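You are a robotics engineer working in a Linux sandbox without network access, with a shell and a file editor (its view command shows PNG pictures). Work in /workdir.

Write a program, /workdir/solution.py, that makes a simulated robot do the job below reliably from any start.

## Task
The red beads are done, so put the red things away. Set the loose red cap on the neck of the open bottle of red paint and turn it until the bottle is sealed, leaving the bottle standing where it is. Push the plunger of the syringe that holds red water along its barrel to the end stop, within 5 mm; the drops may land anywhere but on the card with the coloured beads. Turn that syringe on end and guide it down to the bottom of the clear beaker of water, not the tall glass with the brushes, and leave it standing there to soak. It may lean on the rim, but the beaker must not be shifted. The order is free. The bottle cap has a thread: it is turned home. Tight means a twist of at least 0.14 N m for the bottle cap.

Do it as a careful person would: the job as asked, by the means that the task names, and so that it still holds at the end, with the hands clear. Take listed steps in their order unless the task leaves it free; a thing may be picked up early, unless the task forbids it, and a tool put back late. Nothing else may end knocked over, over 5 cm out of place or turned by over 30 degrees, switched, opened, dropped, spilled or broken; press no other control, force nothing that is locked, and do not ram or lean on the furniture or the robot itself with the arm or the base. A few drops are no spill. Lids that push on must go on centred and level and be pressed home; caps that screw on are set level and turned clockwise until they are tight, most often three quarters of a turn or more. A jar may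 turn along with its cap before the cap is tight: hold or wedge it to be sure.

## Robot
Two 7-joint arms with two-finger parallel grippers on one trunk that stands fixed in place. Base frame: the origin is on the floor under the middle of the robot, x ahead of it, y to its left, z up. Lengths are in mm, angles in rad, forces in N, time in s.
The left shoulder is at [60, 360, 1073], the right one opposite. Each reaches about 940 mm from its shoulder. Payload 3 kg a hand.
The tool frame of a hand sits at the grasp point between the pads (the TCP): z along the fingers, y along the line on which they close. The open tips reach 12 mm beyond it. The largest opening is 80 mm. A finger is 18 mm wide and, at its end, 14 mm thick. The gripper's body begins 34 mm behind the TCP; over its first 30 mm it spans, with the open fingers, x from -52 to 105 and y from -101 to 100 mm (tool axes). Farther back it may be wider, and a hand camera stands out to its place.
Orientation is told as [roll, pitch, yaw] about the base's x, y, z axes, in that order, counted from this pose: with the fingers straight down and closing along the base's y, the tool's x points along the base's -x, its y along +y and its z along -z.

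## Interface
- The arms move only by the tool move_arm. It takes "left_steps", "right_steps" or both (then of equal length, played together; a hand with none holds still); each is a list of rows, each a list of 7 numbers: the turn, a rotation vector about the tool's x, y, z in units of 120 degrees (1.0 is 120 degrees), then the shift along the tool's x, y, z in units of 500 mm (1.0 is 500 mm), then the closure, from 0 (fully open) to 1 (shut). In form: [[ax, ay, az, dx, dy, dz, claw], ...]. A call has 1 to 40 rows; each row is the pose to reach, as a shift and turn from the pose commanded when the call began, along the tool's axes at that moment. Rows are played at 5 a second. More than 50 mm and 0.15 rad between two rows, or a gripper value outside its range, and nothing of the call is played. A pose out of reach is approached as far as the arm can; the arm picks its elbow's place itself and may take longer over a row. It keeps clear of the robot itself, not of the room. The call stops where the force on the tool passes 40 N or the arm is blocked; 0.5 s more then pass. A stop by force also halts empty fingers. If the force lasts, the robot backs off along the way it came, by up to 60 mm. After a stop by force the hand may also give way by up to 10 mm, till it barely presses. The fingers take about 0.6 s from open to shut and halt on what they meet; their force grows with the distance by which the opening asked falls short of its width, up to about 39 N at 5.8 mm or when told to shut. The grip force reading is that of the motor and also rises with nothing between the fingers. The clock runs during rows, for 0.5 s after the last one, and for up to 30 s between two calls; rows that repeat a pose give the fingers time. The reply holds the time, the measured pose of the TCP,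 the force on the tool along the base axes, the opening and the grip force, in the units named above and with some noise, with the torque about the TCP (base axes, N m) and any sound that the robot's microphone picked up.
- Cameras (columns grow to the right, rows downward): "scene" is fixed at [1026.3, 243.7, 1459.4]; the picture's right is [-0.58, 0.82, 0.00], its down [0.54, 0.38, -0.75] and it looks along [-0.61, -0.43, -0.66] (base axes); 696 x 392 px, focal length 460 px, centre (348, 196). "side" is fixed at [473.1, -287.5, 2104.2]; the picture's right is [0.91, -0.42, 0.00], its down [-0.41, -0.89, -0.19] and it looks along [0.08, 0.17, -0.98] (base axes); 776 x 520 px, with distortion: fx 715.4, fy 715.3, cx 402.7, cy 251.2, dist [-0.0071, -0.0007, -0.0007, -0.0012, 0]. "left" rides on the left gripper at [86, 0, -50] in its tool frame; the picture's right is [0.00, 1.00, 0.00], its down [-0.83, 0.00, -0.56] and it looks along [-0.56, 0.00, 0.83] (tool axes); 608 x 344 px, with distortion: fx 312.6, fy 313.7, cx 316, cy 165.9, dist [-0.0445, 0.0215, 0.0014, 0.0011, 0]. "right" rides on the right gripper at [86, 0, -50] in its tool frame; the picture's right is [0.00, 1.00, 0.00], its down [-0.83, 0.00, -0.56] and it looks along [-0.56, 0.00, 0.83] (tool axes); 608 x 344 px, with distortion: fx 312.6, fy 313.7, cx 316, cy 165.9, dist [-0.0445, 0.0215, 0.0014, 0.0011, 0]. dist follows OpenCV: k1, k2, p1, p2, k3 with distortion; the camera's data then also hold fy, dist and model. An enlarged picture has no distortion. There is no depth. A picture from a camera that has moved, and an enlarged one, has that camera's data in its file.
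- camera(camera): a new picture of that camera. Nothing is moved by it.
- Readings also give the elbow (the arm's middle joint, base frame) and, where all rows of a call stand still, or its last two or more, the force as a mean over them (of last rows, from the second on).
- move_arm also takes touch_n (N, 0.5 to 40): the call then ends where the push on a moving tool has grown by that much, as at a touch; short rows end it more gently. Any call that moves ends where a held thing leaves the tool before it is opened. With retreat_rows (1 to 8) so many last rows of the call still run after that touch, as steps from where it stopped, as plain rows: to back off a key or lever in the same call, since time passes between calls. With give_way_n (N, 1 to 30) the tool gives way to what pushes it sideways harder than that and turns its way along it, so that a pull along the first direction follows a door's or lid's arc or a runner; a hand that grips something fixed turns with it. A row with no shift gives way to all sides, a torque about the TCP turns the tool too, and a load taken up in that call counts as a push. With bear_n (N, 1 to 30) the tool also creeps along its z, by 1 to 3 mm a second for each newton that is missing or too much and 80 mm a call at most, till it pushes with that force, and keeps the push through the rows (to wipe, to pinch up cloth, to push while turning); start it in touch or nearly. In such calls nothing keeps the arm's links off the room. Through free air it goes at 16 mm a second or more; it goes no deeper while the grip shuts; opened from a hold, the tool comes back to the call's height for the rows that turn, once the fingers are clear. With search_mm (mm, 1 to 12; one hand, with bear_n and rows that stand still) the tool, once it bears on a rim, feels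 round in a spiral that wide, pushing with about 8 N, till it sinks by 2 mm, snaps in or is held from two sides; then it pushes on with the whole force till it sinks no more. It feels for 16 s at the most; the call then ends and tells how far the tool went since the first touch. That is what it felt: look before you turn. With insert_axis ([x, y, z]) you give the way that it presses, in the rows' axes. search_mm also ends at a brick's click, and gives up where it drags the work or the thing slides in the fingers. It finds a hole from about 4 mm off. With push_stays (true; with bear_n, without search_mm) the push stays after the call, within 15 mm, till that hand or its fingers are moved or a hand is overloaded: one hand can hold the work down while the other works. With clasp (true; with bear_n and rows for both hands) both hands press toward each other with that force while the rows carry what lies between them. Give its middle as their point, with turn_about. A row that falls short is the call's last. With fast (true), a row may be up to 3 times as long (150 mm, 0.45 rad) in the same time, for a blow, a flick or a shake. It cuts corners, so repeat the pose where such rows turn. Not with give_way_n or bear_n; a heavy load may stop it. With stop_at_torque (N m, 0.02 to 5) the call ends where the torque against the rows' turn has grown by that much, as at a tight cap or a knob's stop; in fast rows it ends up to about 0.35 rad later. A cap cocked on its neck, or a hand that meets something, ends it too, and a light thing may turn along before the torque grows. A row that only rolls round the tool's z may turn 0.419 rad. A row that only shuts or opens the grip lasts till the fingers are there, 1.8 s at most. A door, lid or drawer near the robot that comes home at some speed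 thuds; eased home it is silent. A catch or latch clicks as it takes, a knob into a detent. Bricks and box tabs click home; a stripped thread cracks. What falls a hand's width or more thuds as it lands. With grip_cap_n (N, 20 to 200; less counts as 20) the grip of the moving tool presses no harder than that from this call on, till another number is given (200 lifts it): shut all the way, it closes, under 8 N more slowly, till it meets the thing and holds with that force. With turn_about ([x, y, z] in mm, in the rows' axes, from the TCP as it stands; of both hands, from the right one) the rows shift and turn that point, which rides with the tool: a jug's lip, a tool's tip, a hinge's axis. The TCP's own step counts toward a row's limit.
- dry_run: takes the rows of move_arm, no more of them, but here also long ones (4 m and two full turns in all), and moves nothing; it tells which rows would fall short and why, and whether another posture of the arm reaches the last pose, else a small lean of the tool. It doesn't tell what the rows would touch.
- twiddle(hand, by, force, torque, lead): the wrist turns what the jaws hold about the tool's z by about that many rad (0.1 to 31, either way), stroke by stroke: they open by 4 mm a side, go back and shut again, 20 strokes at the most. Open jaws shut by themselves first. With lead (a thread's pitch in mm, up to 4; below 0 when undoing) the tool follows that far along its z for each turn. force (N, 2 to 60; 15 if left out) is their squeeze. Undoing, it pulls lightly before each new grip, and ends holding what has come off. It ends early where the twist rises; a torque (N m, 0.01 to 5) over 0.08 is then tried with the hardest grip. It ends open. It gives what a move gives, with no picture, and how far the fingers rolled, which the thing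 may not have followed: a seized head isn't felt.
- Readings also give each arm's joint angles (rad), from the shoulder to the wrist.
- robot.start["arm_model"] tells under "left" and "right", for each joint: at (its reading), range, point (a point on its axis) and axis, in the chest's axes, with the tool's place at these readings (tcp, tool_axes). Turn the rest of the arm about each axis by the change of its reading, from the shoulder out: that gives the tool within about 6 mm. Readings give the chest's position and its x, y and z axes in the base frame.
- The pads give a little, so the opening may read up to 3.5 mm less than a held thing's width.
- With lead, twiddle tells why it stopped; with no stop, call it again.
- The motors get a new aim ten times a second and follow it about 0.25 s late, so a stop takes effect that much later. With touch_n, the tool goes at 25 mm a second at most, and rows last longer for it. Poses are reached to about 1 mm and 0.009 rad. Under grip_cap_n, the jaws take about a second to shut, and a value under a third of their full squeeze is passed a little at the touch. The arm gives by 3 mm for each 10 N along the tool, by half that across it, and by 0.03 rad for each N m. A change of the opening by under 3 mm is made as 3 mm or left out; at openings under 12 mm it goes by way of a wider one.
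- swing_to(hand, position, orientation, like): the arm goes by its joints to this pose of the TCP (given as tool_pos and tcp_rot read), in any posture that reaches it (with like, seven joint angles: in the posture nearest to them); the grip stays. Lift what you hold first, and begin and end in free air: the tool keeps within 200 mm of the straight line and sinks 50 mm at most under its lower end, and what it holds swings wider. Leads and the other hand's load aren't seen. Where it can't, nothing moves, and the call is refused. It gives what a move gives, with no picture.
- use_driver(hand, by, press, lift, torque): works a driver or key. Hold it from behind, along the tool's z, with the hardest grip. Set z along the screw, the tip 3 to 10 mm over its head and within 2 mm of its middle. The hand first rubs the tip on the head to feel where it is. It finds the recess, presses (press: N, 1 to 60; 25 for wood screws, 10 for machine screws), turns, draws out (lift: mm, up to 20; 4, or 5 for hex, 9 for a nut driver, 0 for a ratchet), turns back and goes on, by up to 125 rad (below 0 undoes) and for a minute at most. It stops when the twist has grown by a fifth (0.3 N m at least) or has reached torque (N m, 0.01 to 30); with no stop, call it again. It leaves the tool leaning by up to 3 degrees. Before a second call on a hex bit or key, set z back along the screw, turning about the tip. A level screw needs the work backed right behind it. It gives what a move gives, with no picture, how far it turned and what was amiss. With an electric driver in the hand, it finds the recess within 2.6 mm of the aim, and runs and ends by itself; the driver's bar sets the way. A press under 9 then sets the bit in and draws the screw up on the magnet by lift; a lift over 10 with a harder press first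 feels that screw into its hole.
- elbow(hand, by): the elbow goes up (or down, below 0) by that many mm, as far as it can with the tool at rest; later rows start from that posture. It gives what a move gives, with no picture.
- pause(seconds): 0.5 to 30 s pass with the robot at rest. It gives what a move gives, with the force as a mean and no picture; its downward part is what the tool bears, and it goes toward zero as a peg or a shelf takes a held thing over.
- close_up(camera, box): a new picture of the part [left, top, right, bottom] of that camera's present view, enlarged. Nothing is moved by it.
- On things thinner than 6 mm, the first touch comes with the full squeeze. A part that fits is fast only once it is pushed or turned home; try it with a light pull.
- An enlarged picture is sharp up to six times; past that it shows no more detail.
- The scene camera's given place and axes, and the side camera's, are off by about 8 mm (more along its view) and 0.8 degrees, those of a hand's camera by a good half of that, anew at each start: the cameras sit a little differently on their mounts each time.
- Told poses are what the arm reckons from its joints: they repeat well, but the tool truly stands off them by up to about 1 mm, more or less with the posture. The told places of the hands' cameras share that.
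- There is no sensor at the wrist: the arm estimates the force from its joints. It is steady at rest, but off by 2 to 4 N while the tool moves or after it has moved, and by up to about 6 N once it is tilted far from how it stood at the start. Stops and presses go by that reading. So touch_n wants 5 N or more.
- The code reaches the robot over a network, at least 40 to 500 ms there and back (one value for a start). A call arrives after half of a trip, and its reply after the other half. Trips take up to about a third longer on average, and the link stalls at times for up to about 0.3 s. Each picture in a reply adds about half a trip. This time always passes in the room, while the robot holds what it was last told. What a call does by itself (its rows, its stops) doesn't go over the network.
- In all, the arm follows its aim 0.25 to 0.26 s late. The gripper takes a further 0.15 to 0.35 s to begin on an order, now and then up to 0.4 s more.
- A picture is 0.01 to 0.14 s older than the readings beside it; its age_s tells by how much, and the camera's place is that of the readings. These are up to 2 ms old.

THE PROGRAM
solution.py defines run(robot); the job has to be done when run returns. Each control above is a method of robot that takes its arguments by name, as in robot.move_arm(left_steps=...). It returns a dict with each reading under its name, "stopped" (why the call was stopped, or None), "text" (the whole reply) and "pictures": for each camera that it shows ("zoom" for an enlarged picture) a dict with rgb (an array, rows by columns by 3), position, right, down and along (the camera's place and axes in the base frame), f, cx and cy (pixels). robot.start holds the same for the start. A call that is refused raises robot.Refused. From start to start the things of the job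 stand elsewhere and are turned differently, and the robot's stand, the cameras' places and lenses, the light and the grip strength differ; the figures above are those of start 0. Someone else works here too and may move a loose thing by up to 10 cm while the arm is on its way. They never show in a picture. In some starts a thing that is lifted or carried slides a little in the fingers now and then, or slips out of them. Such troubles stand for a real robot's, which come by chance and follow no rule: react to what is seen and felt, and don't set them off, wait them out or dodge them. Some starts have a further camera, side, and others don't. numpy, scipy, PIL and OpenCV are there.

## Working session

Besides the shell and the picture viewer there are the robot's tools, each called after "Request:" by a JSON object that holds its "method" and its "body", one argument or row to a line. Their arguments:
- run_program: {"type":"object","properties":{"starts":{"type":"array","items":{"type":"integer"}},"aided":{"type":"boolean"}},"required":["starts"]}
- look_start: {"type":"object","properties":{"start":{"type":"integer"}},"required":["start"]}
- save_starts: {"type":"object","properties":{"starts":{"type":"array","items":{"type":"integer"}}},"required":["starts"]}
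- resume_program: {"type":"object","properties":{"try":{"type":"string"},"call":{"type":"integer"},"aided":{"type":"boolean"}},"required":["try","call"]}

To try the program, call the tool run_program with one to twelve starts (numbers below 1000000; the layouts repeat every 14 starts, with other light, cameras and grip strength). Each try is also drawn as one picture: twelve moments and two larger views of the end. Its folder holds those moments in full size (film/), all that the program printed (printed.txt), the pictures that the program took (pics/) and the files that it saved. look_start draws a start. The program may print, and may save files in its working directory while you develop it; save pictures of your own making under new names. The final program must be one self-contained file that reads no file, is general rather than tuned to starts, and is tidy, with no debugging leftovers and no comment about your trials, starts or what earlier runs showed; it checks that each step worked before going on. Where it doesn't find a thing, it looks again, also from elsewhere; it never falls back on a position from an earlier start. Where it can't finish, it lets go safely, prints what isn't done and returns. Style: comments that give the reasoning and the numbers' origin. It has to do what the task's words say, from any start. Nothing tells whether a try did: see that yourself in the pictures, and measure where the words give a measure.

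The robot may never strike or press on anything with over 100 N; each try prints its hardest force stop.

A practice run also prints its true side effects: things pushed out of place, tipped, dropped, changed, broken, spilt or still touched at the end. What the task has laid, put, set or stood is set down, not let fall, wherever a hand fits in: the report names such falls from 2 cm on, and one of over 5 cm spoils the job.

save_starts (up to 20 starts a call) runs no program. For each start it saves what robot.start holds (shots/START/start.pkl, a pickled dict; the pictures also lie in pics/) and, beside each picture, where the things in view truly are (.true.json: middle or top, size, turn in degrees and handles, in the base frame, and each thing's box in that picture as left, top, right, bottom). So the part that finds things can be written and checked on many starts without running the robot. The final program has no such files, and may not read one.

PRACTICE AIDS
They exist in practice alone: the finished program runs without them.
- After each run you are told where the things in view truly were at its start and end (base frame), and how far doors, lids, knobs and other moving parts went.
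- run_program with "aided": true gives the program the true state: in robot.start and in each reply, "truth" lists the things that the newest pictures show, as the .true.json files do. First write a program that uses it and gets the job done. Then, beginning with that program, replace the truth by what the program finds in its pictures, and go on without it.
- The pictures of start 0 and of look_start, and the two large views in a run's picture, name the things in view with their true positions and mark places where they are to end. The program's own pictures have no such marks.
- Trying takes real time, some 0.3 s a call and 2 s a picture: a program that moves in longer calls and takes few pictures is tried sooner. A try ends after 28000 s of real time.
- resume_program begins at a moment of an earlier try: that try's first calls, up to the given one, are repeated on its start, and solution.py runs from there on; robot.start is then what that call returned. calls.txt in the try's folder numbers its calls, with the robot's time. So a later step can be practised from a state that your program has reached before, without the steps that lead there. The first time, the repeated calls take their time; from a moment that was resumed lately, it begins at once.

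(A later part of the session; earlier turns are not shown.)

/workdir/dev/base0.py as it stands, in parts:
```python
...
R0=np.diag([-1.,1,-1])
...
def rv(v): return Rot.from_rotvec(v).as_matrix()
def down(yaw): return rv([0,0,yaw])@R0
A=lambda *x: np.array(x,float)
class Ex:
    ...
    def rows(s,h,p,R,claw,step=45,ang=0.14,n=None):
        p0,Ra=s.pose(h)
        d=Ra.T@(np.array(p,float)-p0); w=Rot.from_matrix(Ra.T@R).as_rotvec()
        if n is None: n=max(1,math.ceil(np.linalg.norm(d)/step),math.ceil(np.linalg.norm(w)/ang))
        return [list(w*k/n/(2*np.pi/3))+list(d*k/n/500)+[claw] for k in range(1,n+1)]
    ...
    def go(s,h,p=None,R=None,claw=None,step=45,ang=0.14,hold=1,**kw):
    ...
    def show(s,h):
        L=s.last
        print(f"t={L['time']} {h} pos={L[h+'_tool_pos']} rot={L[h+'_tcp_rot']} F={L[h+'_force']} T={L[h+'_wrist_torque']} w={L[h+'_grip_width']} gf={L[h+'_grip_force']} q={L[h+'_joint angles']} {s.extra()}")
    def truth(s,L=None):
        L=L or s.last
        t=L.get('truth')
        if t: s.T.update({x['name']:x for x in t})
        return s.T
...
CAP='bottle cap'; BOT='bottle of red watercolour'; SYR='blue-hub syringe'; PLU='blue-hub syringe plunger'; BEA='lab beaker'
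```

View /workdir/view/a.png

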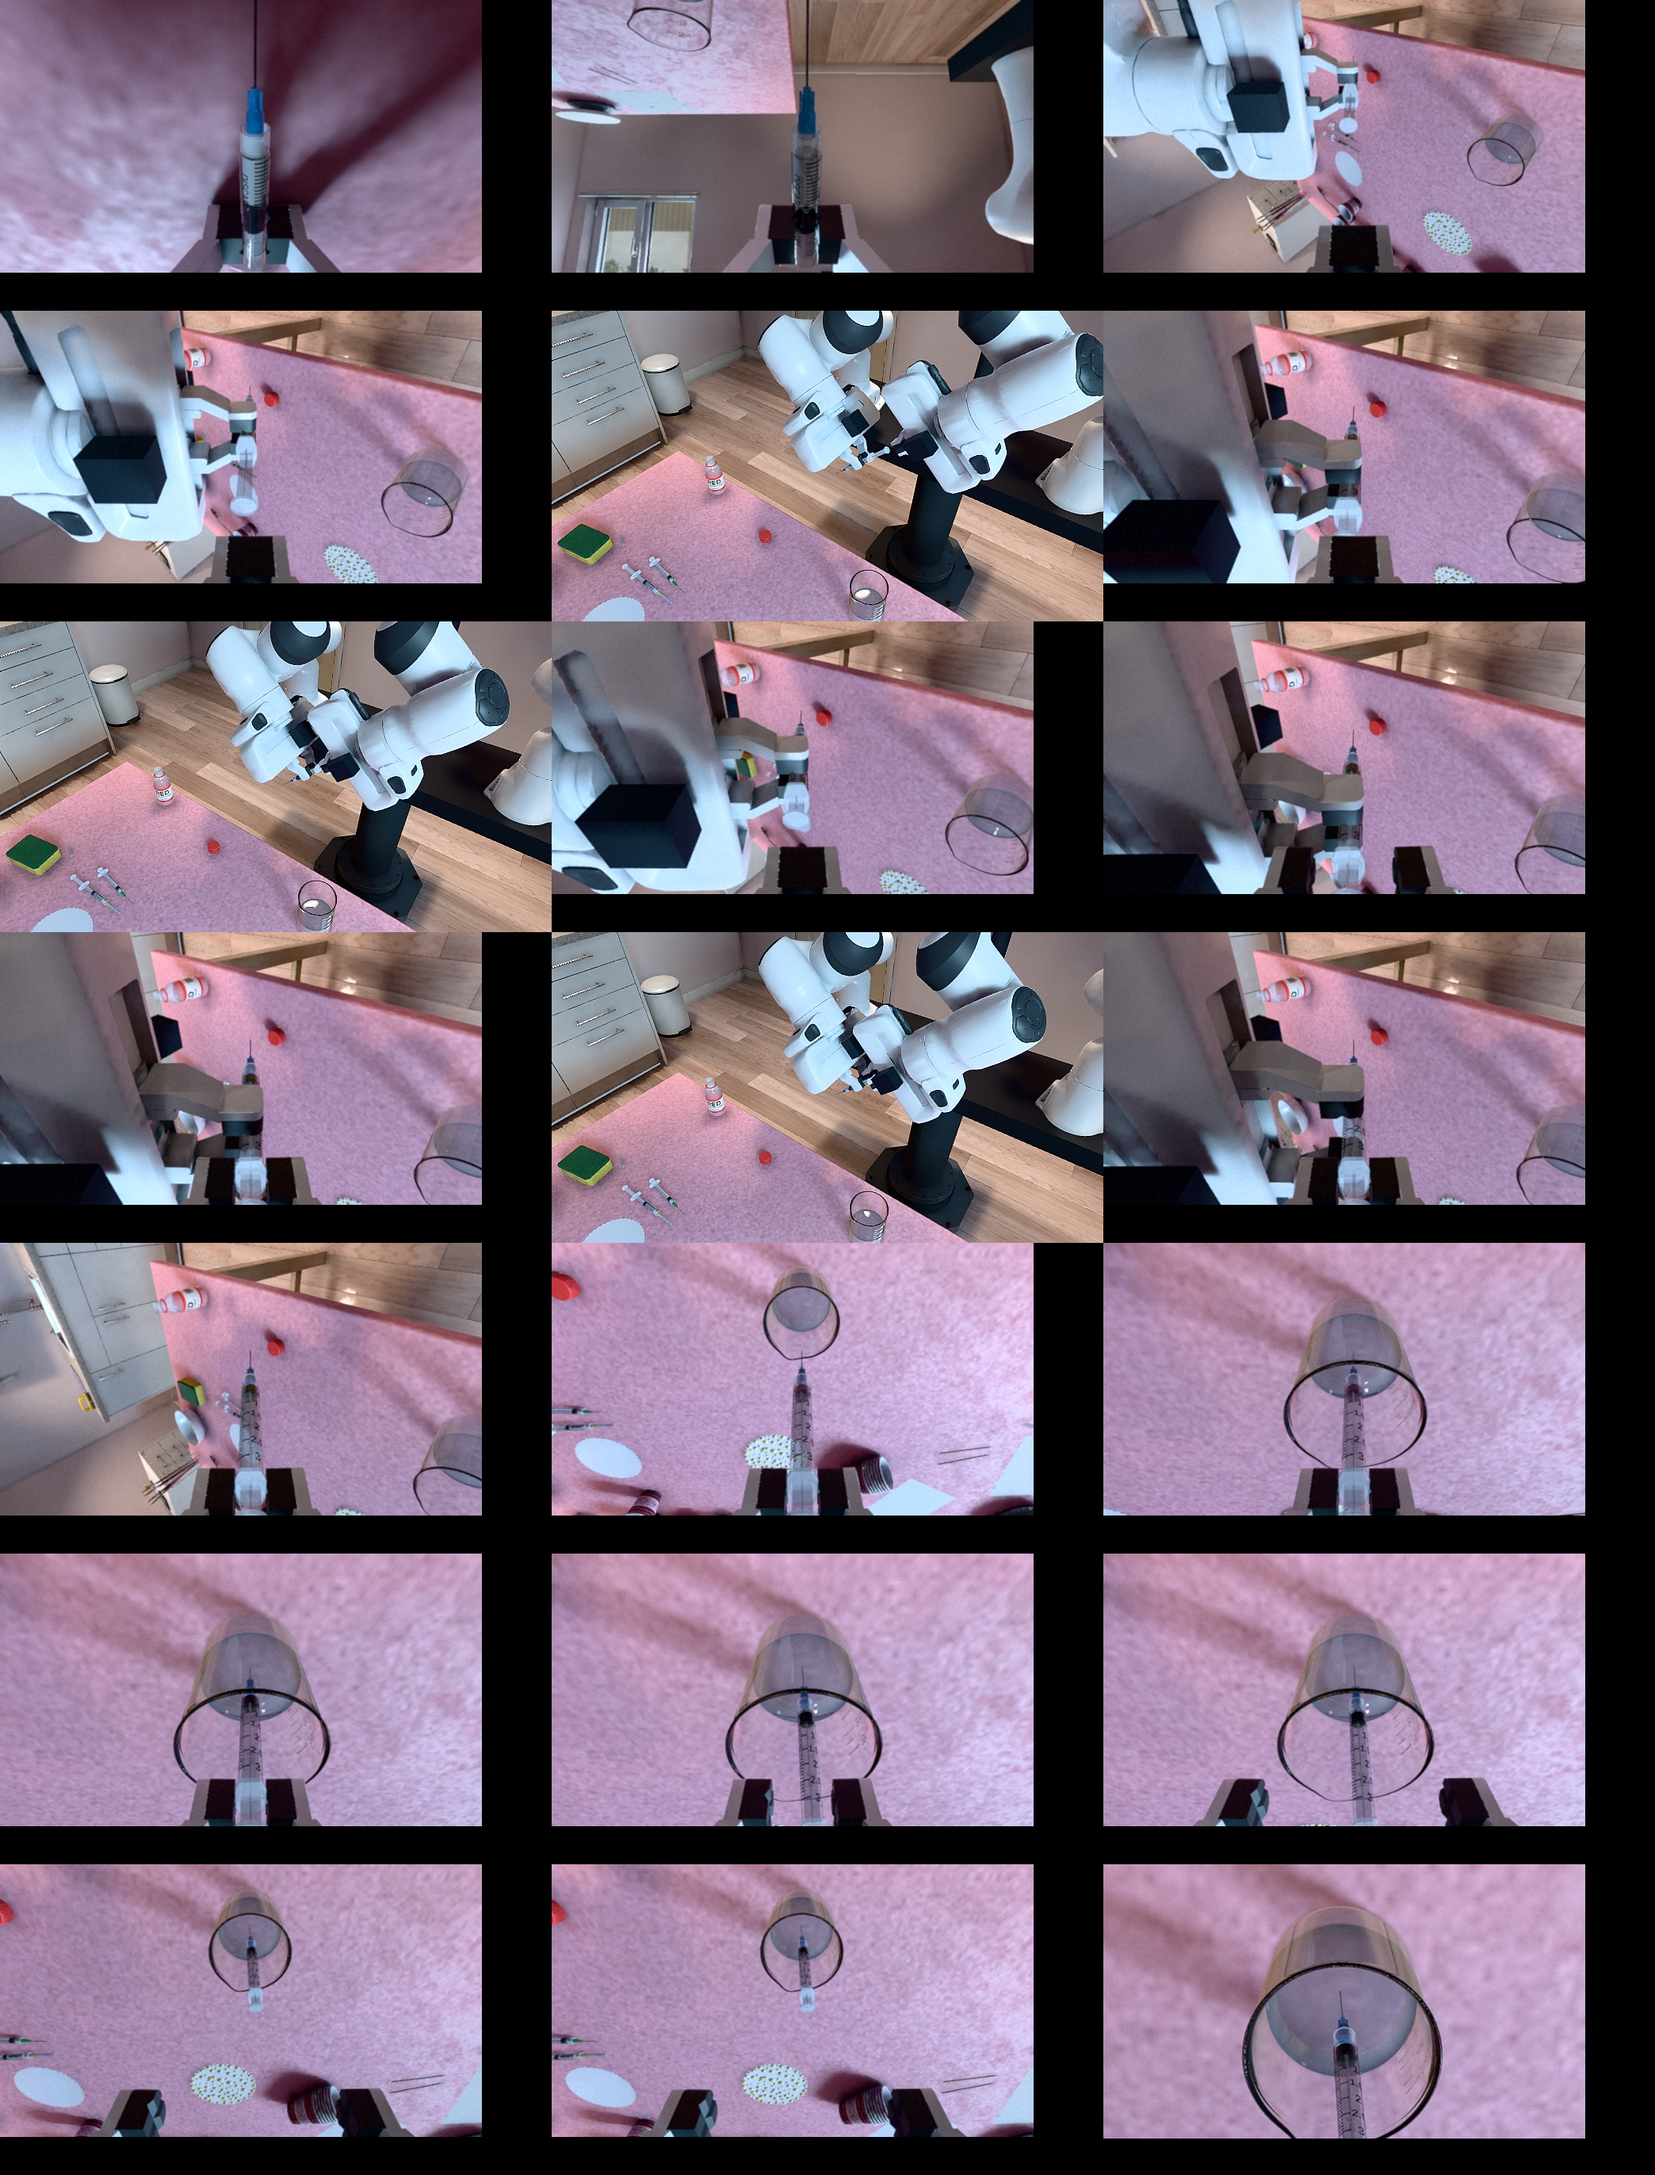

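```bash
cd /workdir; cat > dev/e6.py <<'E'
import json
def run(robot):
    e=Ex(robot); T=e.T; shots=[]
    def both(pl,Rl,pr,Rr):
        a=e.rows('left',pl,Rl,0); b=e.rows('right',pr,Rr,0); n=max(len(a),len(b))
        a=e.rows('left',pl,Rl,0,n=n); b=e.rows('right',pr,Rr,0,n=n)
        e.last=robot.move_arm(left_steps=a+a[-1:],right_steps=b+b[-1:]); e.show('left'); e.show('right')
    def shot(h,tag,box=None):
        L=robot.camera(camera=h) if box is None else robot.close_up(camera=h,box=box)
        e.truth(L); pic=L['pictures'][h if box is None else 'zoom']
        shots.append(dict(h=h,tag=tag,pic=pic,truth=dict(e.T),pos=e.last[h+'_tool_pos'],rot=e.last[h+'_tcp_rot'])); return pic
    def zoom(h,tag,pic,p,half):
        d=np.array(p,float)-pic['position']; z=d@pic['along']
        u=pic['cx']+pic['f']*(d@pic['right'])/z; v=pic['cy']+pic['f']*(d@pic['down'])/z
        H,W=pic['rgb'].shape[:2]; hw=half*pic['f']/z; hh=hw*H/W
        u=min(max(u,hw),W-hw); v=min(max(v,hh),H-hh)
        shot(h,tag,[u-hw,v-hh,u+hw,v+hh])
    for x,dy,z,yaw,tilt in [(480,0,1100,0,0),(620,-60,1050,1.1,0),(620,0,1060,0,0),(620,60,1050,-1.1,0),(650,0,1020,0,0.4)]:
        R=rv([0,tilt,0])@down(yaw)
        both([x,230+dy,z],R,[x,-250+dy,z],R)
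        shot('left','survey'); shot('right','survey')
    r=robot.dry_run(right_steps=[[0,0,0,0,0,0.05,0]]); print({k:v for k,v in r.items()})
    r=robot.dry_run(right_steps=[[0,0,0,0,0,0.05,0],[0,0,1,0,0,0.05,0],[0,0,2,0,0,0.05,0]]); print({k:v for k,v in r.items()})
    T=e.T
    cap=A(*T[CAP]['centre']); bot=A(*T[BOT]['centre']); syr=A(*T[SYR]['centre']); bk=A(*T[BEA]['centre'])
    both([bk[0]-20,max(bk[1],200),1030],R0,cap+[0,0,170],R0)
    p=shot('left','beaker'); p=shot('right','cap'); zoom('right','capz',p,cap,50)
    both([450,420,1150],R0,[bot[0],bot[1],930],down(0))
    p=shot('right','bottle'); zoom('right','bottlez',p,bot+[0,0,25],75)
    e.go('right',[bot[0],bot[1],915],down(2.8),claw=0)
    p=shot('right','bottle'); zoom('right','bottlez',p,bot+[0,0,25],75)
    e.go('right',[bot[0],bot[1],950],down(2.8))
    e.go('right',[syr[0],syr[1]+30,930],down(1.57))
    p=shot('right','syringe'); zoom('right','syringez',p,syr+[0,20,0],170)
    pickle.dump(shots,open('shots.pkl','wb'))
E
cat dev/base0.py dev/e6.py > solution.py
```

```text
(no output)
```

Request:
{"method": "run_program", "body": {
  "starts": [0,1,2,3,4,5,6,7,8,9,10,12],
  "aided": true
}}

```text
start 0: the program ran to its end; ended at 30 s after 31 calls; force stops 0; side effects: none; picture: runs/010_start0/film.png
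truly, at the start (base frame, mm): bottle of red watercolour middle [626.0, -417.0, 815.0], turned 133.0 degrees; blue-hub syringe plunger middle [750.0, -44.0, 767.0], slid to 30.6 (shut 0.0, open 53.0); blue-hub syringe middle [750.0, -106.0, 765.0], turned 0.0 degrees; lab beaker middle [688.0, 85.0, 807.0], turned 160.0 degrees; bottle cap middle [670.0, -200.0, 768.0], turned -90.0 degrees
truly, at the end (base frame, mm): bottle of red watercolour middle [626.0, -417.0, 815.0], turned 133.0 degrees; blue-hub syringe plunger middle [750.0, -44.0, 767.0], slid to 30.6 (shut 0.0, open 53.0); blue-hub syringe middle [750.0, -106.0, 765.0], turned 0.0 degrees; lab beaker middle [688.0, 85.0, 807.0], turned 160.0 degrees; bottle cap middle [670.0, -200.0, 768.0], turned -90.0 degrees; needle guard middle [903.0, -260.0, 765.0], turned -177.0 degrees; green-hub syringe middle [869.0, -294.0, 765.0], turned 176.0 degrees; scalloped card middle [992.0, 35.0, 761.0], turned -115.0 degrees; green-hub syringe plunger middle [867.0, -326.0, 766.0], slid to -0.0 (shut 0.0, open 53.0); yellow-hub syringe middle [905.0, -299.0, 765.0], turned -177.0 degrees; yellow-hub syringe plunger middle [908.0, -356.0, 767.0], slid to 25.5 (shut 0.0, open 53.0); blank scalloped card middle [1002.0, -296.0, 761.0], turned 70.0 degrees; stacked paper cup middle [1033.0, 190.0, 785.0], turned 34.0 degrees; stacked paper cup middle [1030.0, 195.0, 786.0], turned 66.0 degrees; stacked paper cup middle [1027.0, 199.0, 787.0], turned -140.0 degrees; stacked paper cup middle [1024.0, 204.0, 787.0], turned -155.0 degrees
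truly, parts that move: blue-hub syringe plunger slides from 0 (shut) to 53 (open) mm: 30.6 at the start, 30.6 to 30.6 on the way, 30.6 at the end; green-hub syringe plunger slides from 0 (shut) to 53 (open) mm: -0 at the start, -0 to -0 on the way, -0 at the end; yellow-hub syringe plunger slides from 0 (shut) to 53 (open) mm: 25.5 at the start, 25.5 to 25.5 on the way, 25.5 at the end
llow-hub syringe', 'centre': [905.0, -299.0, 765.0], 'size': [24.0, 13.0, 112.0], 'yaw': -177.0, 'tilt': 91, 'foot_top_z': [758.0, 773.0]}, {'name': 'yellow-hub syringe plunger', 'centre': [908.0, -356.0, 767.0], 'handles': [[910.0, -392.0, 767.0]], 'moves': 'slides', 'axis': [0.05, -1.0, 0.02], 'now': 25.5, 'shut_open': [0.0, 53.0]}, {'name': 'needle guard', 'centre': [872.0, -469.0, 763.0], 'size': [8.0, 8.0, 42.0], 'yaw': -20.0, 'tilt': 91, 'foot_top_z': [757.0, 768.0]}, {'name': 'innermost cup of the lying stack', 'centre': [1015.0, 217.0, 790.0], 'size': [61.0, 61.0, 58.0], 'yaw': -148.0, 'tilt': 81, 'foot_top_z': [748.0, 831.0]}, {'name': 'blank scalloped card', 'centre': [1002.0, -296.0, 761.0], 'size': [123.0, 122.0, 2.0], 'yaw': 70.0, 'tilt': 0, 'foot_top_z': [760.0, 762.0]}, {'name': 'stacked paper cup', 'centre': [1018.0, 213.0, 789.0], 'size': [61.0, 61.0, 58.0], 'yaw': 40.0, 'tilt': 81, 'foot_top_z': [743.0, 834.0]}, {'name': 'stacked paper cup', 'centre': [1021.0, 208.0, 788.0], 'size': [61.0, 61.0, 58.0], 'yaw': 19.0, 'tilt': 81, 'foot_top_z': [742.0, 834.0]}, {'name': 'stacked paper cup', 'centre': [1024.0, 204.0, 787.0], 'size': [61.0, 61.0, 58.0], 'yaw': -155.0, 'tilt': 81, 'foot_top_z': [740.0, 835.0]}], 'pictures': {}}
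t=16.1 left pos=[668.3, 200.1, 1031.1] rot=[0.004, 0.004, -0.002] F=[-0.7, 3.2, -1.6] T=[-0.32, 0.02, -0.11] w=80.0 gf=0.0 q=[0.429, 0.284, -0.188, 1.801, 0.058, 1.066, 0.218] 
t=16.1 right pos=[670.1, -198.6, 938.7] rot=[0.002, 0.002, -0.003] F=[-0.3, -0.1, -1.4] T=[-0.05, -0.03, 0.1] w=80.0 gf=0.0 q=[0.188, 0.396, 0.075, 1.883, -0.035, 0.864, 0.284] 
t=19.4 left pos=[449.7, 419.8, 1147.6] rot=[0.002, -0.005, -0.003] F=[-1.8, 1.6, -0.4] T=[-0.08, -0.32, 0.02] w=80.0 gf=0.1 q=[0.229, -0.553, -0.318, 2.388, -0.173, 1.283, 0.002] 
t=19.4 right pos=[626.8, -416.9, 928.6] rot=[0.004, 0.0, -0.002] F=[-0.3, 0.5, -0.3] T=[-0.03, -0.1, -0.04] w=80.0 gf=0.0 q=[-0.068, 0.251, -0.033, 2.135, 0.017, 0.757, -0.112] 
t=24.9 right pos=[626.1, -417.1, 915.2] rot=[0.0, 0.005, 2.801] F=[-0.3, -0.1, 0.2] T=[0.08, -0.13, -0.07] w=80.0 gf=0.0 q=[-0.407, 0.284, 0.311, 2.147, -0.133, 0.724, -2.812] 
t=26.4 right pos=[625.4, -417.4, 950.8] rot=[0.002, -0.001, 2.807] F=[-1.0, 0.5, -1.6] T=[-0.11, -0.18, 0.01] w=80.0 gf=0.1 q=[-0.417, 0.223, 0.325, 2.124, -0.099, 0.812, -2.84] 
t=29.1 right pos=[751.5, -76.2, 929.6] rot=[0.003, 0.0, 1.569] F=[-0.1, 0.0, -0.3] T=[0.03, 0.1, 0.03] w=80.0 gf=0.0 q=[0.241, 0.792, 0.215, 1.264, -0.169, 1.107, -1.098]

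start 1: the program ran to its end; ended at 36 s after 31 calls; force stops 0; side effects: none; picture: runs/010_start1/film.png
truly, at the start (base frame, mm): bottle of red watercolour middle [556.0, -128.0, 815.0], turned -175.0 degrees; blue-hub syringe plunger middle [700.0, -94.0, 767.0], slid to 30.6 (shut 0.0, open 53.0); blue-hub syringe middle [700.0, -156.0, 765.0], turned 0.0 degrees; lab beaker middle [615.0, 105.0, 807.0], turned 70.0 degrees; bottle cap middle [620.0, -250.0, 768.0], turned -90.0 degrees; green-hub syringe plunger middle [817.0, -376.0, 766.0], slid to -0.0 (shut 0.0, open 53.0); green-hub syringe middle [819.0, -344.0, 765.0], turned 176.0 degrees
truly, at the end (base frame, mm): bottle of red watercolour middle [556.0, -128.0, 815.0], turned -175.0 degrees; blue-hub syringe plunger middle [700.0, -94.0, 767.0], slid to 30.6 (shut 0.0, open 53.0); blue-hub syringe middle [700.0, -156.0, 765.0], turned 0.0 degrees; lab beaker middle [615.0, 105.0, 807.0], turned 70.0 degrees; bottle cap middle [620.0, -250.0, 768.0], turned -90.0 degrees; needle guard middle [853.0, -310.0, 765.0], turned -177.0 degrees; green-hub syringe middle [819.0, -344.0, 765.0], turned 176.0 degrees; scalloped card middle [942.0, -15.0, 761.0], turned -115.0 degrees; green-hub syringe plunger middle [817.0, -376.0, 766.0], slid to -0.0 (shut 0.0, open 53.0); yellow-hub syringe middle [855.0, -349.0, 765.0], turned -177.0 degrees; yellow-hub syringe plunger middle [858.0, -406.0, 767.0], slid to 25.5 (shut 0.0, open 53.0); blank scalloped card middle [952.0, -346.0, 761.0], turned 70.0 degrees; stacked paper cup middle [983.0, 140.0, 785.0], turned 34.0 degrees; stacked paper cup middle [980.0, 145.0, 786.0], turned 66.0 degrees; stacked paper cup middle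 [977.0, 149.0, 787.0], turned -140.0 degrees; stacked paper cup middle [974.0, 154.0, 787.0], turned -155.0 degrees
truly, parts that move: blue-hub syringe plunger slides from 0 (shut) to 53 (open) mm: 30.6 at the start, 30.6 to 30.6 on the way, 30.6 at the end; green-hub syringe plunger slides from 0 (shut) to 53 (open) mm: -0 at the start, -0 to -0 on the way, -0 at the end; yellow-hub syringe plunger slides from 0 (shut) to 53 (open) mm: 25.5 at the start, 25.5 to 25.5 on the way, 25.5 at the end
60.0, 769.0]}, {'name': 'yellow-hub syringe', 'centre': [855.0, -349.0, 765.0], 'size': [24.0, 13.0, 112.0], 'yaw': -177.0, 'tilt': 91, 'foot_top_z': [758.0, 773.0]}, {'name': 'yellow-hub syringe plunger', 'centre': [858.0, -406.0, 767.0], 'handles': [[860.0, -442.0, 767.0]], 'moves': 'slides', 'axis': [0.05, -1.0, 0.02], 'now': 25.5, 'shut_open': [0.0, 53.0]}, {'name': 'cocktail stick', 'centre': [929.0, 351.0, 761.0], 'size': [2.0, 2.0, 100.0], 'yaw': 10.0, 'tilt': 90, 'foot_top_z': [760.0, 762.0]}, {'name': 'innermost cup of the lying stack', 'centre': [965.0, 167.0, 790.0], 'size': [61.0, 61.0, 58.0], 'yaw': -148.0, 'tilt': 81, 'foot_top_z': [748.0, 831.0]}, {'name': 'needle guard', 'centre': [867.0, 451.0, 763.0], 'size': [8.0, 8.0, 42.0], 'yaw': -20.0, 'tilt': 91, 'foot_top_z': [757.0, 768.0]}, {'name': 'stacked paper cup', 'centre': [968.0, 163.0, 789.0], 'size': [61.0, 61.0, 58.0], 'yaw': 40.0, 'tilt': 81, 'foot_top_z': [743.0, 834.0]}, {'name': 'blank scalloped card', 'centre': [952.0, -346.0, 761.0], 'size': [123.0, 122.0, 2.0], 'yaw': 70.0, 'tilt': 0, 'foot_top_z': [760.0, 762.0]}, {'name': 'stacked paper cup', 'centre': [971.0, 158.0, 788.0], 'size': [61.0, 61.0, 58.0], 'yaw': 19.0, 'tilt': 81, 'foot_top_z': [742.0, 834.0]}], 'pictures': {}}
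t=19.6 left pos=[594.7, 200.6, 1030.7] rot=[-0.003, 0.0, 0.003] F=[0.2, 1.0, 0.2] T=[-0.36, 0.39, -0.04] w=79.9 gf=0.0 q=[0.216, 0.072, 0.072, 2.087, -0.002, 0.981, 0.293] 
t=19.6 right pos=[620.1, -249.4, 938.1] rot=[-0.003, 0.002, 0.0] F=[0.0, -0.4, -0.6] T=[0.07, 0.13, 0.02] w=79.9 gf=0.0 q=[0.133, 0.239, 0.065, 2.122, -0.026, 0.784, 0.215] 
t=23.6 left pos=[451.4, 420.8, 1150.4] rot=[0.0, 0.002, -0.002] F=[0.6, -0.5, 1.5] T=[0.06, 0.29, -0.09] w=79.9 gf=0.2 q=[0.028, -0.518, -0.152, 2.374, -0.079, 1.285, -0.084] 
t=23.6 right pos=[556.0, -128.6, 929.8] rot=[0.0, -0.002, -0.002] F=[0.7, -0.4, -0.7] T=[0.01, 0.09, 0.02] w=79.9 gf=0.0 q=[0.283, 0.194, 0.155, 2.218, -0.045, 0.73, 0.469] 
t=29.8 right pos=[555.9, -127.5, 914.3] rot=[0.0, -0.003, 2.806] F=[0.2, -0.8, -0.4] T=[0.03, 0.05, 0.03] w=79.9 gf=0.1 q=[-0.026, 0.25, 0.466, 2.218, -0.169, 0.709, -2.25] 
t=31.9 right pos=[556.4, -128.3, 950.4] rot=[-0.004, 0.002, 2.795] F=[0.8, 0.3, -0.8] T=[-0.05, 0.24, 0.0] w=79.9 gf=0.1 q=[-0.042, 0.176, 0.483, 2.206, -0.115, 0.778, -2.278] 
t=34.7 right pos=[699.3, -125.7, 929.9] rot=[0.002, 0.005, 1.574] F=[-0.4, 0.6, -0.2] T=[-0.15, -0.02, 0.09] w=79.9 gf=0.0 q=[0.152, 0.564, 0.236, 1.655, -0.159, 0.946, -1.127]

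start 2: the program ran to its end; ended at 25 s after 31 calls; force stops 0; side effects: none; picture: runs/010_start2/film.png
truly, at the start (base frame, mm): bottle of red watercolour middle [789.0, -104.0, 815.0], turned 125.0 degrees; blue-hub syringe plunger middle [700.0, -94.0, 767.0], slid to 30.6 (shut 0.0, open 53.0); blue-hub syringe middle [700.0, -156.0, 765.0], turned 0.0 degrees; lab beaker middle [729.0, 98.0, 807.0], turned -41.0 degrees; bottle cap middle [620.0, -250.0, 768.0], turned -90.0 degrees
truly, at the end (base frame, mm): bottle of red watercolour middle [789.0, -104.0, 815.0], turned 125.0 degrees; blue-hub syringe plunger middle [700.0, -94.0, 767.0], slid to 30.6 (shut 0.0, open 53.0); blue-hub syringe middle [700.0, -156.0, 765.0], turned 0.0 degrees; lab beaker middle [729.0, 98.0, 807.0], turned -41.0 degrees; bottle cap middle [620.0, -250.0, 768.0], turned -90.0 degrees; needle guard middle [853.0, -310.0, 765.0], turned -177.0 degrees; green-hub syringe middle [819.0, -344.0, 765.0], turned 176.0 degrees; scalloped card middle [942.0, -15.0, 761.0], turned -115.0 degrees; green-hub syringe plunger middle [817.0, -376.0, 766.0], slid to -0.0 (shut 0.0, open 53.0); yellow-hub syringe middle [855.0, -349.0, 765.0], turned -177.0 degrees; yellow-hub syringe plunger middle [858.0, -406.0, 767.0], slid to 25.5 (shut 0.0, open 53.0); blank scalloped card middle [952.0, -346.0, 761.0], turned 70.0 degrees; stacked paper cup middle [983.0, 140.0, 785.0], turned 34.0 degrees; stacked paper cup middle [980.0, 145.0, 786.0], turned 66.0 degrees; stacked paper cup middle [977.0, 149.0, 787.0], turned -140.0 degrees; stacked paper cup middle [974.0, 154.0, 787.0], turned -155.0 degrees
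truly, parts that move: blue-hub syringe plunger slides from 0 (shut) to 53 (open) mm: 30.6 at the start, 30.6 to 30.6 on the way, 30.6 at the end; green-hub syringe plunger slides from 0 (shut) to 53 (open) mm: -0 at the start, -0 to -0 on the way, -0 at the end; yellow-hub syringe plunger slides from 0 (shut) to 53 (open) mm: 25.5 at the start, 25.5 to 25.5 on the way, 25.5 at the end
.0, 769.0]}, {'name': 'yellow-hub syringe', 'centre': [855.0, -349.0, 765.0], 'size': [24.0, 13.0, 112.0], 'yaw': -177.0, 'tilt': 91, 'foot_top_z': [758.0, 773.0]}, {'name': 'yellow-hub syringe plunger', 'centre': [858.0, -406.0, 767.0], 'handles': [[860.0, -442.0, 767.0]], 'moves': 'slides', 'axis': [0.05, -1.0, 0.02], 'now': 25.5, 'shut_open': [0.0, 53.0]}, {'name': 'cocktail stick', 'centre': [929.0, 351.0, 761.0], 'size': [2.0, 2.0, 100.0], 'yaw': 10.0, 'tilt': 90, 'foot_top_z': [760.0, 762.0]}, {'name': 'innermost cup of the lying stack', 'centre': [965.0, 167.0, 790.0], 'size': [61.0, 61.0, 58.0], 'yaw': -148.0, 'tilt': 81, 'foot_top_z': [748.0, 831.0]}, {'name': 'needle guard', 'centre': [867.0, 451.0, 763.0], 'size': [8.0, 8.0, 42.0], 'yaw': -20.0, 'tilt': 91, 'foot_top_z': [757.0, 768.0]}, {'name': 'stacked paper cup', 'centre': [968.0, 163.0, 789.0], 'size': [61.0, 61.0, 58.0], 'yaw': 40.0, 'tilt': 81, 'foot_top_z': [743.0, 834.0]}, {'name': 'blank scalloped card', 'centre': [952.0, -346.0, 761.0], 'size': [123.0, 122.0, 2.0], 'yaw': 70.0, 'tilt': 0, 'foot_top_z': [760.0, 762.0]}, {'name': 'stacked paper cup', 'centre': [971.0, 158.0, 788.0], 'size': [61.0, 61.0, 58.0], 'yaw': 19.0, 'tilt': 81, 'foot_top_z': [742.0, 834.0]}], 'pictures': {}}
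t=13.5 left pos=[709.0, 199.0, 1029.7] rot=[-0.002, 0.002, -0.004] F=[-0.5, 0.0, -1.3] T=[0.03, -0.23, 0.1] w=80.0 gf=0.2 q=[0.194, 0.403, 0.058, 1.623, -0.024, 1.117, 0.253] 
t=13.5 right pos=[619.5, -249.5, 938.4] rot=[-0.004, -0.005, 0.0] F=[1.0, 0.6, 1.0] T=[0.11, 0.06, -0.01] w=80.0 gf=0.1 q=[0.166, 0.234, 0.031, 2.131, -0.017, 0.773, 0.208] 
t=16.4 left pos=[449.8, 420.7, 1149.2] rot=[-0.004, 0.0, -0.004] F=[0.4, 0.8, -1.2] T=[-0.01, 0.03, 0.01] w=80.0 gf=0.0 q=[-0.007, -0.524, -0.124, 2.382, -0.061, 1.279, -0.099] 
t=16.4 right pos=[789.4, -104.3, 929.3] rot=[0.004, 0.004, 0.0] F=[1.6, 0.1, 2.0] T=[-0.15, 0.05, -0.04] w=80.0 gf=0.1 q=[0.3, 0.899, 0.059, 1.059, -0.045, 1.187, 0.356] 
t=21.5 right pos=[788.9, -104.1, 915.4] rot=[0.005, 0.005, 2.799] F=[0.7, -0.1, 2.0] T=[0.12, 0.12, -0.1] w=80.0 gf=0.1 q=[0.063, 0.967, 0.475, 1.065, -0.422, 1.197, -2.292] 
t=22.6 right pos=[789.9, -104.0, 950.0] rot=[-0.005, -0.003, 2.8] F=[2.4, 0.3, -0.8] T=[0.15, 0.34, -0.13] w=80.0 gf=0.1 q=[0.063, 0.939, 0.487, 1.025, -0.401, 1.262, -2.306] 
t=25.2 right pos=[699.3, -126.1, 929.7] rot=[-0.002, 0.004, 1.573] F=[1.2, 2.1, -0.6] T=[-0.08, 0.15, -0.03] w=80.0 gf=0.0 q=[0.075, 0.574, 0.326, 1.658, -0.222, 0.946, -1.089]

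start 3: the program ran to its end; ended at 25 s after 31 calls; force stops 0; side effects: none; picture: runs/010_start3/film.png
truly, at the start (base frame, mm): bottle of red watercolour middle [550.0, -338.0, 815.0], turned -95.0 degrees; blue-hub syringe plunger middle [650.0, -44.0, 767.0], slid to 30.6 (shut 0.0, open 53.0); blue-hub syringe middle [650.0, -106.0, 765.0], turned 0.0 degrees; lab beaker middle [637.0, 237.0, 807.0], turned -156.0 degrees; bottle cap middle [570.0, -200.0, 768.0], turned -90.0 degrees
truly, at the end (base frame, mm): bottle of red watercolour middle [550.0, -338.0, 815.0], turned -95.0 degrees; blue-hub syringe plunger middle [650.0, -44.0, 767.0], slid to 30.6 (shut 0.0, open 53.0); blue-hub syringe middle [650.0, -106.0, 765.0], turned 0.0 degrees; lab beaker middle [637.0, 237.0, 807.0], turned -156.0 degrees; bottle cap middle [570.0, -200.0, 768.0], turned -90.0 degrees; needle guard middle [803.0, -260.0, 765.0], turned -177.0 degrees; green-hub syringe middle [769.0, -294.0, 765.0], turned 176.0 degrees; scalloped card middle [892.0, 35.0, 761.0], turned -115.0 degrees; green-hub syringe plunger middle [767.0, -326.0, 766.0], slid to -0.0 (shut 0.0, open 53.0); yellow-hub syringe middle [805.0, -299.0, 765.0], turned -177.0 degrees; yellow-hub syringe plunger middle [808.0, -356.0, 767.0], slid to 25.5 (shut 0.0, open 53.0); blank scalloped card middle [902.0, -296.0, 761.0], turned 70.0 degrees; stacked paper cup middle [933.0, 190.0, 785.0], turned 34.0 degrees; stacked paper cup middle [930.0, 195.0, 786.0], turned 66.0 degrees; stacked paper cup middle [927.0, 199.0, 787.0], turned -140.0 degrees; stacked paper cup middle [924.0, 204.0, 787.0], turned -155.0 degrees
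truly, parts that move: blue-hub syringe plunger slides from 0 (shut) to 53 (open) mm: 30.6 at the start, 30.6 to 30.6 on the way, 30.6 at the end; green-hub syringe plunger slides from 0 (shut) to 53 (open) mm: -0 at the start, -0 to -0 on the way, -0 at the end; yellow-hub syringe plunger slides from 0 (shut) to 53 (open) mm: 25.5 at the start, 25.5 to 25.5 on the way, 25.5 at the end
9.0]}, {'name': 'yellow-hub syringe', 'centre': [805.0, -299.0, 765.0], 'size': [24.0, 13.0, 112.0], 'yaw': -177.0, 'tilt': 91, 'foot_top_z': [758.0, 773.0]}, {'name': 'yellow-hub syringe plunger', 'centre': [808.0, -356.0, 767.0], 'handles': [[810.0, -392.0, 767.0]], 'moves': 'slides', 'axis': [0.05, -1.0, 0.02], 'now': 25.5, 'shut_open': [0.0, 53.0]}, {'name': 'innermost cup of the lying stack', 'centre': [915.0, 217.0, 790.0], 'size': [61.0, 61.0, 58.0], 'yaw': -148.0, 'tilt': 81, 'foot_top_z': [748.0, 831.0]}, {'name': 'needle guard', 'centre': [772.0, -469.0, 763.0], 'size': [8.0, 8.0, 42.0], 'yaw': -20.0, 'tilt': 91, 'foot_top_z': [757.0, 768.0]}, {'name': 'stacked paper cup', 'centre': [918.0, 213.0, 789.0], 'size': [61.0, 61.0, 58.0], 'yaw': 40.0, 'tilt': 81, 'foot_top_z': [743.0, 834.0]}, {'name': 'stacked paper cup', 'centre': [921.0, 208.0, 788.0], 'size': [61.0, 61.0, 58.0], 'yaw': 19.0, 'tilt': 81, 'foot_top_z': [742.0, 834.0]}, {'name': 'blank scalloped card', 'centre': [902.0, -296.0, 761.0], 'size': [123.0, 122.0, 2.0], 'yaw': 70.0, 'tilt': 0, 'foot_top_z': [760.0, 762.0]}, {'name': 'stacked paper cup', 'centre': [924.0, 204.0, 787.0], 'size': [61.0, 61.0, 58.0], 'yaw': -155.0, 'tilt': 81, 'foot_top_z': [740.0, 835.0]}], 'pictures': {}}
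t=13.9 left pos=[617.1, 237.1, 1030.2] rot=[-0.004, 0.0, 0.003] F=[1.6, -1.9, 0.6] T=[0.11, 0.17, -0.04] w=79.9 gf=0.1 q=[0.419, 0.11, -0.208, 2.042, 0.031, 0.991, 0.197] 
t=13.9 right pos=[570.1, -200.0, 938.2] rot=[-0.004, 0.003, -0.003] F=[0.2, 0.7, -1.3] T=[-0.03, -0.03, 0.12] w=79.9 gf=0.0 q=[0.222, 0.147, 0.084, 2.255, -0.021, 0.745, 0.323] 
t=16.3 left pos=[450.3, 419.6, 1150.2] rot=[0.002, 0.0, 0.002] F=[0.6, -0.7, -0.3] T=[0.15, -0.04, -0.04] w=79.9 gf=0.1 q=[0.258, -0.553, -0.339, 2.375, -0.185, 1.299, 0.017] 
t=16.3 right pos=[550.1, -338.4, 929.5] rot=[0.004, -0.002, 0.0] F=[1.1, 0.3, -1.6] T=[-0.01, 0.08, -0.02] w=79.9 gf=0.0 q=[0.072, 0.049, -0.028, 2.417, 0.009, 0.672, 0.037] 
t=21.2 right pos=[550.1, -337.8, 915.6] rot=[0.005, 0.003, 2.801] F=[0.6, 0.4, -0.8] T=[0.02, 0.14, 0.09] w=79.9 gf=0.1 q=[-0.038, 0.08, 0.084, 2.423, -0.023, 0.639, -2.737] 
t=22.3 right pos=[550.3, -337.7, 949.3] rot=[0.001, -0.003, 2.799] F=[0.4, -0.5, -1.8] T=[0.1, -0.06, 0.13] w=79.9 gf=0.1 q=[-0.04, 0.012, 0.086, 2.4, -0.002, 0.733, -2.754] 
t=25.0 right pos=[649.7, -76.1, 930.6] rot=[-0.002, -0.005, 1.571] F=[1.2, 0.2, -2.0] T=[-0.09, 0.15, 0.02] w=79.9 gf=0.0 q=[0.337, 0.473, 0.122, 1.787, -0.066, 0.881, -1.08]

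start 4: the program ran to its end; ended at 27 s after 31 calls; force stops 0; side effects: none; picture: runs/010_start4/film.png
truly, at the start (base frame, mm): bottle of red watercolour middle [790.0, -318.0, 815.0], turned 109.0 degrees; blue-hub syringe plunger middle [750.0, 6.0, 767.0], slid to 30.6 (shut 0.0, open 53.0); blue-hub syringe middle [750.0, -56.0, 765.0], turned 0.0 degrees; lab beaker middle [772.0, 360.0, 807.0], turned -81.0 degrees; bottle cap middle [670.0, -150.0, 768.0], turned -90.0 degrees
truly, at the end (base frame, mm): bottle of red watercolour middle [790.0, -318.0, 815.0], turned 109.0 degrees; blue-hub syringe plunger middle [750.0, 6.0, 767.0], slid to 30.6 (shut 0.0, open 53.0); blue-hub syringe middle [750.0, -56.0, 765.0], turned 0.0 degrees; lab beaker middle [772.0, 360.0, 807.0], turned -81.0 degrees; bottle cap middle [670.0, -150.0, 768.0], turned -90.0 degrees; needle guard middle [903.0, -210.0, 765.0], turned -177.0 degrees; green-hub syringe middle [869.0, -244.0, 765.0], turned 176.0 degrees; scalloped card middle [992.0, 85.0, 761.0], turned -115.0 degrees; green-hub syringe plunger middle [867.0, -276.0, 766.0], slid to -0.0 (shut 0.0, open 53.0); yellow-hub syringe middle [905.0, -249.0, 765.0], turned -177.0 degrees; yellow-hub syringe plunger middle [908.0, -306.0, 767.0], slid to 25.5 (shut 0.0, open 53.0); blank scalloped card middle [1002.0, -246.0, 761.0], turned 70.0 degrees; stacked paper cup middle [1033.0, 240.0, 785.0], turned 34.0 degrees; stacked paper cup middle [1030.0, 245.0, 786.0], turned 66.0 degrees; stacked paper cup middle [1027.0, 249.0, 787.0], turned -140.0 degrees; stacked paper cup middle [1024.0, 254.0, 787.0], turned -155.0 degrees
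truly, parts that move: blue-hub syringe plunger slides from 0 (shut) to 53 (open) mm: 30.6 at the start, 30.6 to 30.6 on the way, 30.6 at the end; green-hub syringe plunger slides from 0 (shut) to 53 (open) mm: -0 at the start, -0 to -0 on the way, -0 at the end; yellow-hub syringe plunger slides from 0 (shut) to 53 (open) mm: 25.5 at the start, 25.5 to 25.5 on the way, 25.5 at the end
 'centre': [903.0, -210.0, 765.0], 'size': [8.0, 8.0, 42.0], 'yaw': -177.0, 'tilt': 91, 'foot_top_z': [760.0, 769.0]}, {'name': 'yellow-hub syringe plunger', 'centre': [908.0, -306.0, 767.0], 'handles': [[910.0, -342.0, 767.0]], 'moves': 'slides', 'axis': [0.05, -1.0, 0.02], 'now': 25.5, 'shut_open': [0.0, 53.0]}, {'name': 'needle guard', 'centre': [872.0, -419.0, 763.0], 'size': [8.0, 8.0, 42.0], 'yaw': -20.0, 'tilt': 91, 'foot_top_z': [757.0, 768.0]}, {'name': 'sponge', 'centre': [930.0, -460.0, 776.0], 'corners': [[969.0, -498.0, 763.0], [950.0, -410.0, 763.0], [891.0, -422.0, 763.0], [910.0, -510.0, 789.0]], 'top_z': 792.0}, {'name': 'blank scalloped card', 'centre': [1002.0, -246.0, 761.0], 'size': [123.0, 122.0, 2.0], 'yaw': 70.0, 'tilt': 0, 'foot_top_z': [760.0, 762.0]}, {'name': 'innermost cup of the lying stack', 'centre': [1015.0, 267.0, 790.0], 'size': [61.0, 61.0, 58.0], 'yaw': -148.0, 'tilt': 81, 'foot_top_z': [748.0, 831.0]}, {'name': 'stacked paper cup', 'centre': [1018.0, 263.0, 789.0], 'size': [61.0, 61.0, 58.0], 'yaw': 40.0, 'tilt': 81, 'foot_top_z': [743.0, 834.0]}, {'name': 'stacked paper cup', 'centre': [1021.0, 258.0, 788.0], 'size': [61.0, 61.0, 58.0], 'yaw': 19.0, 'tilt': 81, 'foot_top_z': [742.0, 834.0]}], 'pictures': {}}
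t=14.4 left pos=[751.4, 359.7, 1030.1] rot=[-0.003, 0.007, -0.004] F=[1.2, 0.3, -0.5] T=[-0.01, 0.0, -0.14] w=79.9 gf=0.0 q=[-0.077, 0.485, 0.096, 1.496, -0.044, 1.171, 0.021] 
t=14.4 right pos=[669.8, -150.5, 937.8] rot=[-0.004, -0.002, -0.004] F=[1.3, 1.8, 1.5] T=[-0.16, 0.05, 0.2] w=79.9 gf=0.1 q=[0.281, 0.435, 0.056, 1.826, -0.037, 0.881, 0.358] 
t=17.4 left pos=[449.5, 418.9, 1148.1] rot=[0.0, -0.003, 0.005] F=[-0.9, -0.9, -2.3] T=[0.03, -0.24, -0.12] w=79.9 gf=0.1 q=[-0.192, -0.524, 0.035, 2.389, 0.019, 1.272, -0.161] 
t=17.4 right pos=[790.4, -318.4, 929.8] rot=[0.005, 0.001, -0.003] F=[2.1, 2.4, -0.1] T=[-0.16, 0.07, -0.05] w=79.9 gf=0.0 q=[0.054, 0.717, 0.002, 1.377, 0.005, 1.049, 0.056] 
t=22.6 right pos=[790.4, -317.2, 915.0] rot=[0.004, -0.002, 2.803] F=[1.2, 2.6, 1.1] T=[-0.25, 0.0, -0.09] w=79.9 gf=0.1 q=[-0.283, 0.796, 0.469, 1.37, -0.38, 1.066, -2.552] 
t=23.8 right pos=[789.1, -318.5, 949.7] rot=[0.0, 0.005, 2.803] F=[1.4, 1.3, 1.5] T=[-0.15, 0.09, -0.11] w=79.9 gf=0.1 q=[-0.293, 0.745, 0.485, 1.367, -0.363, 1.112, -2.562] 
t=26.4 right pos=[751.2, -25.3, 931.4] rot=[-0.002, 0.002, 1.565] F=[0.5, 1.6, 0.5] T=[-0.19, -0.11, -0.13] w=79.9 gf=0.0 q=[0.267, 0.89, 0.302, 1.107, -0.257, 1.178, -1.005]

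start 5: the program ran to its end; ended at 26 s after 31 calls; force stops 0; side effects: none; picture: runs/010_start5/film.png
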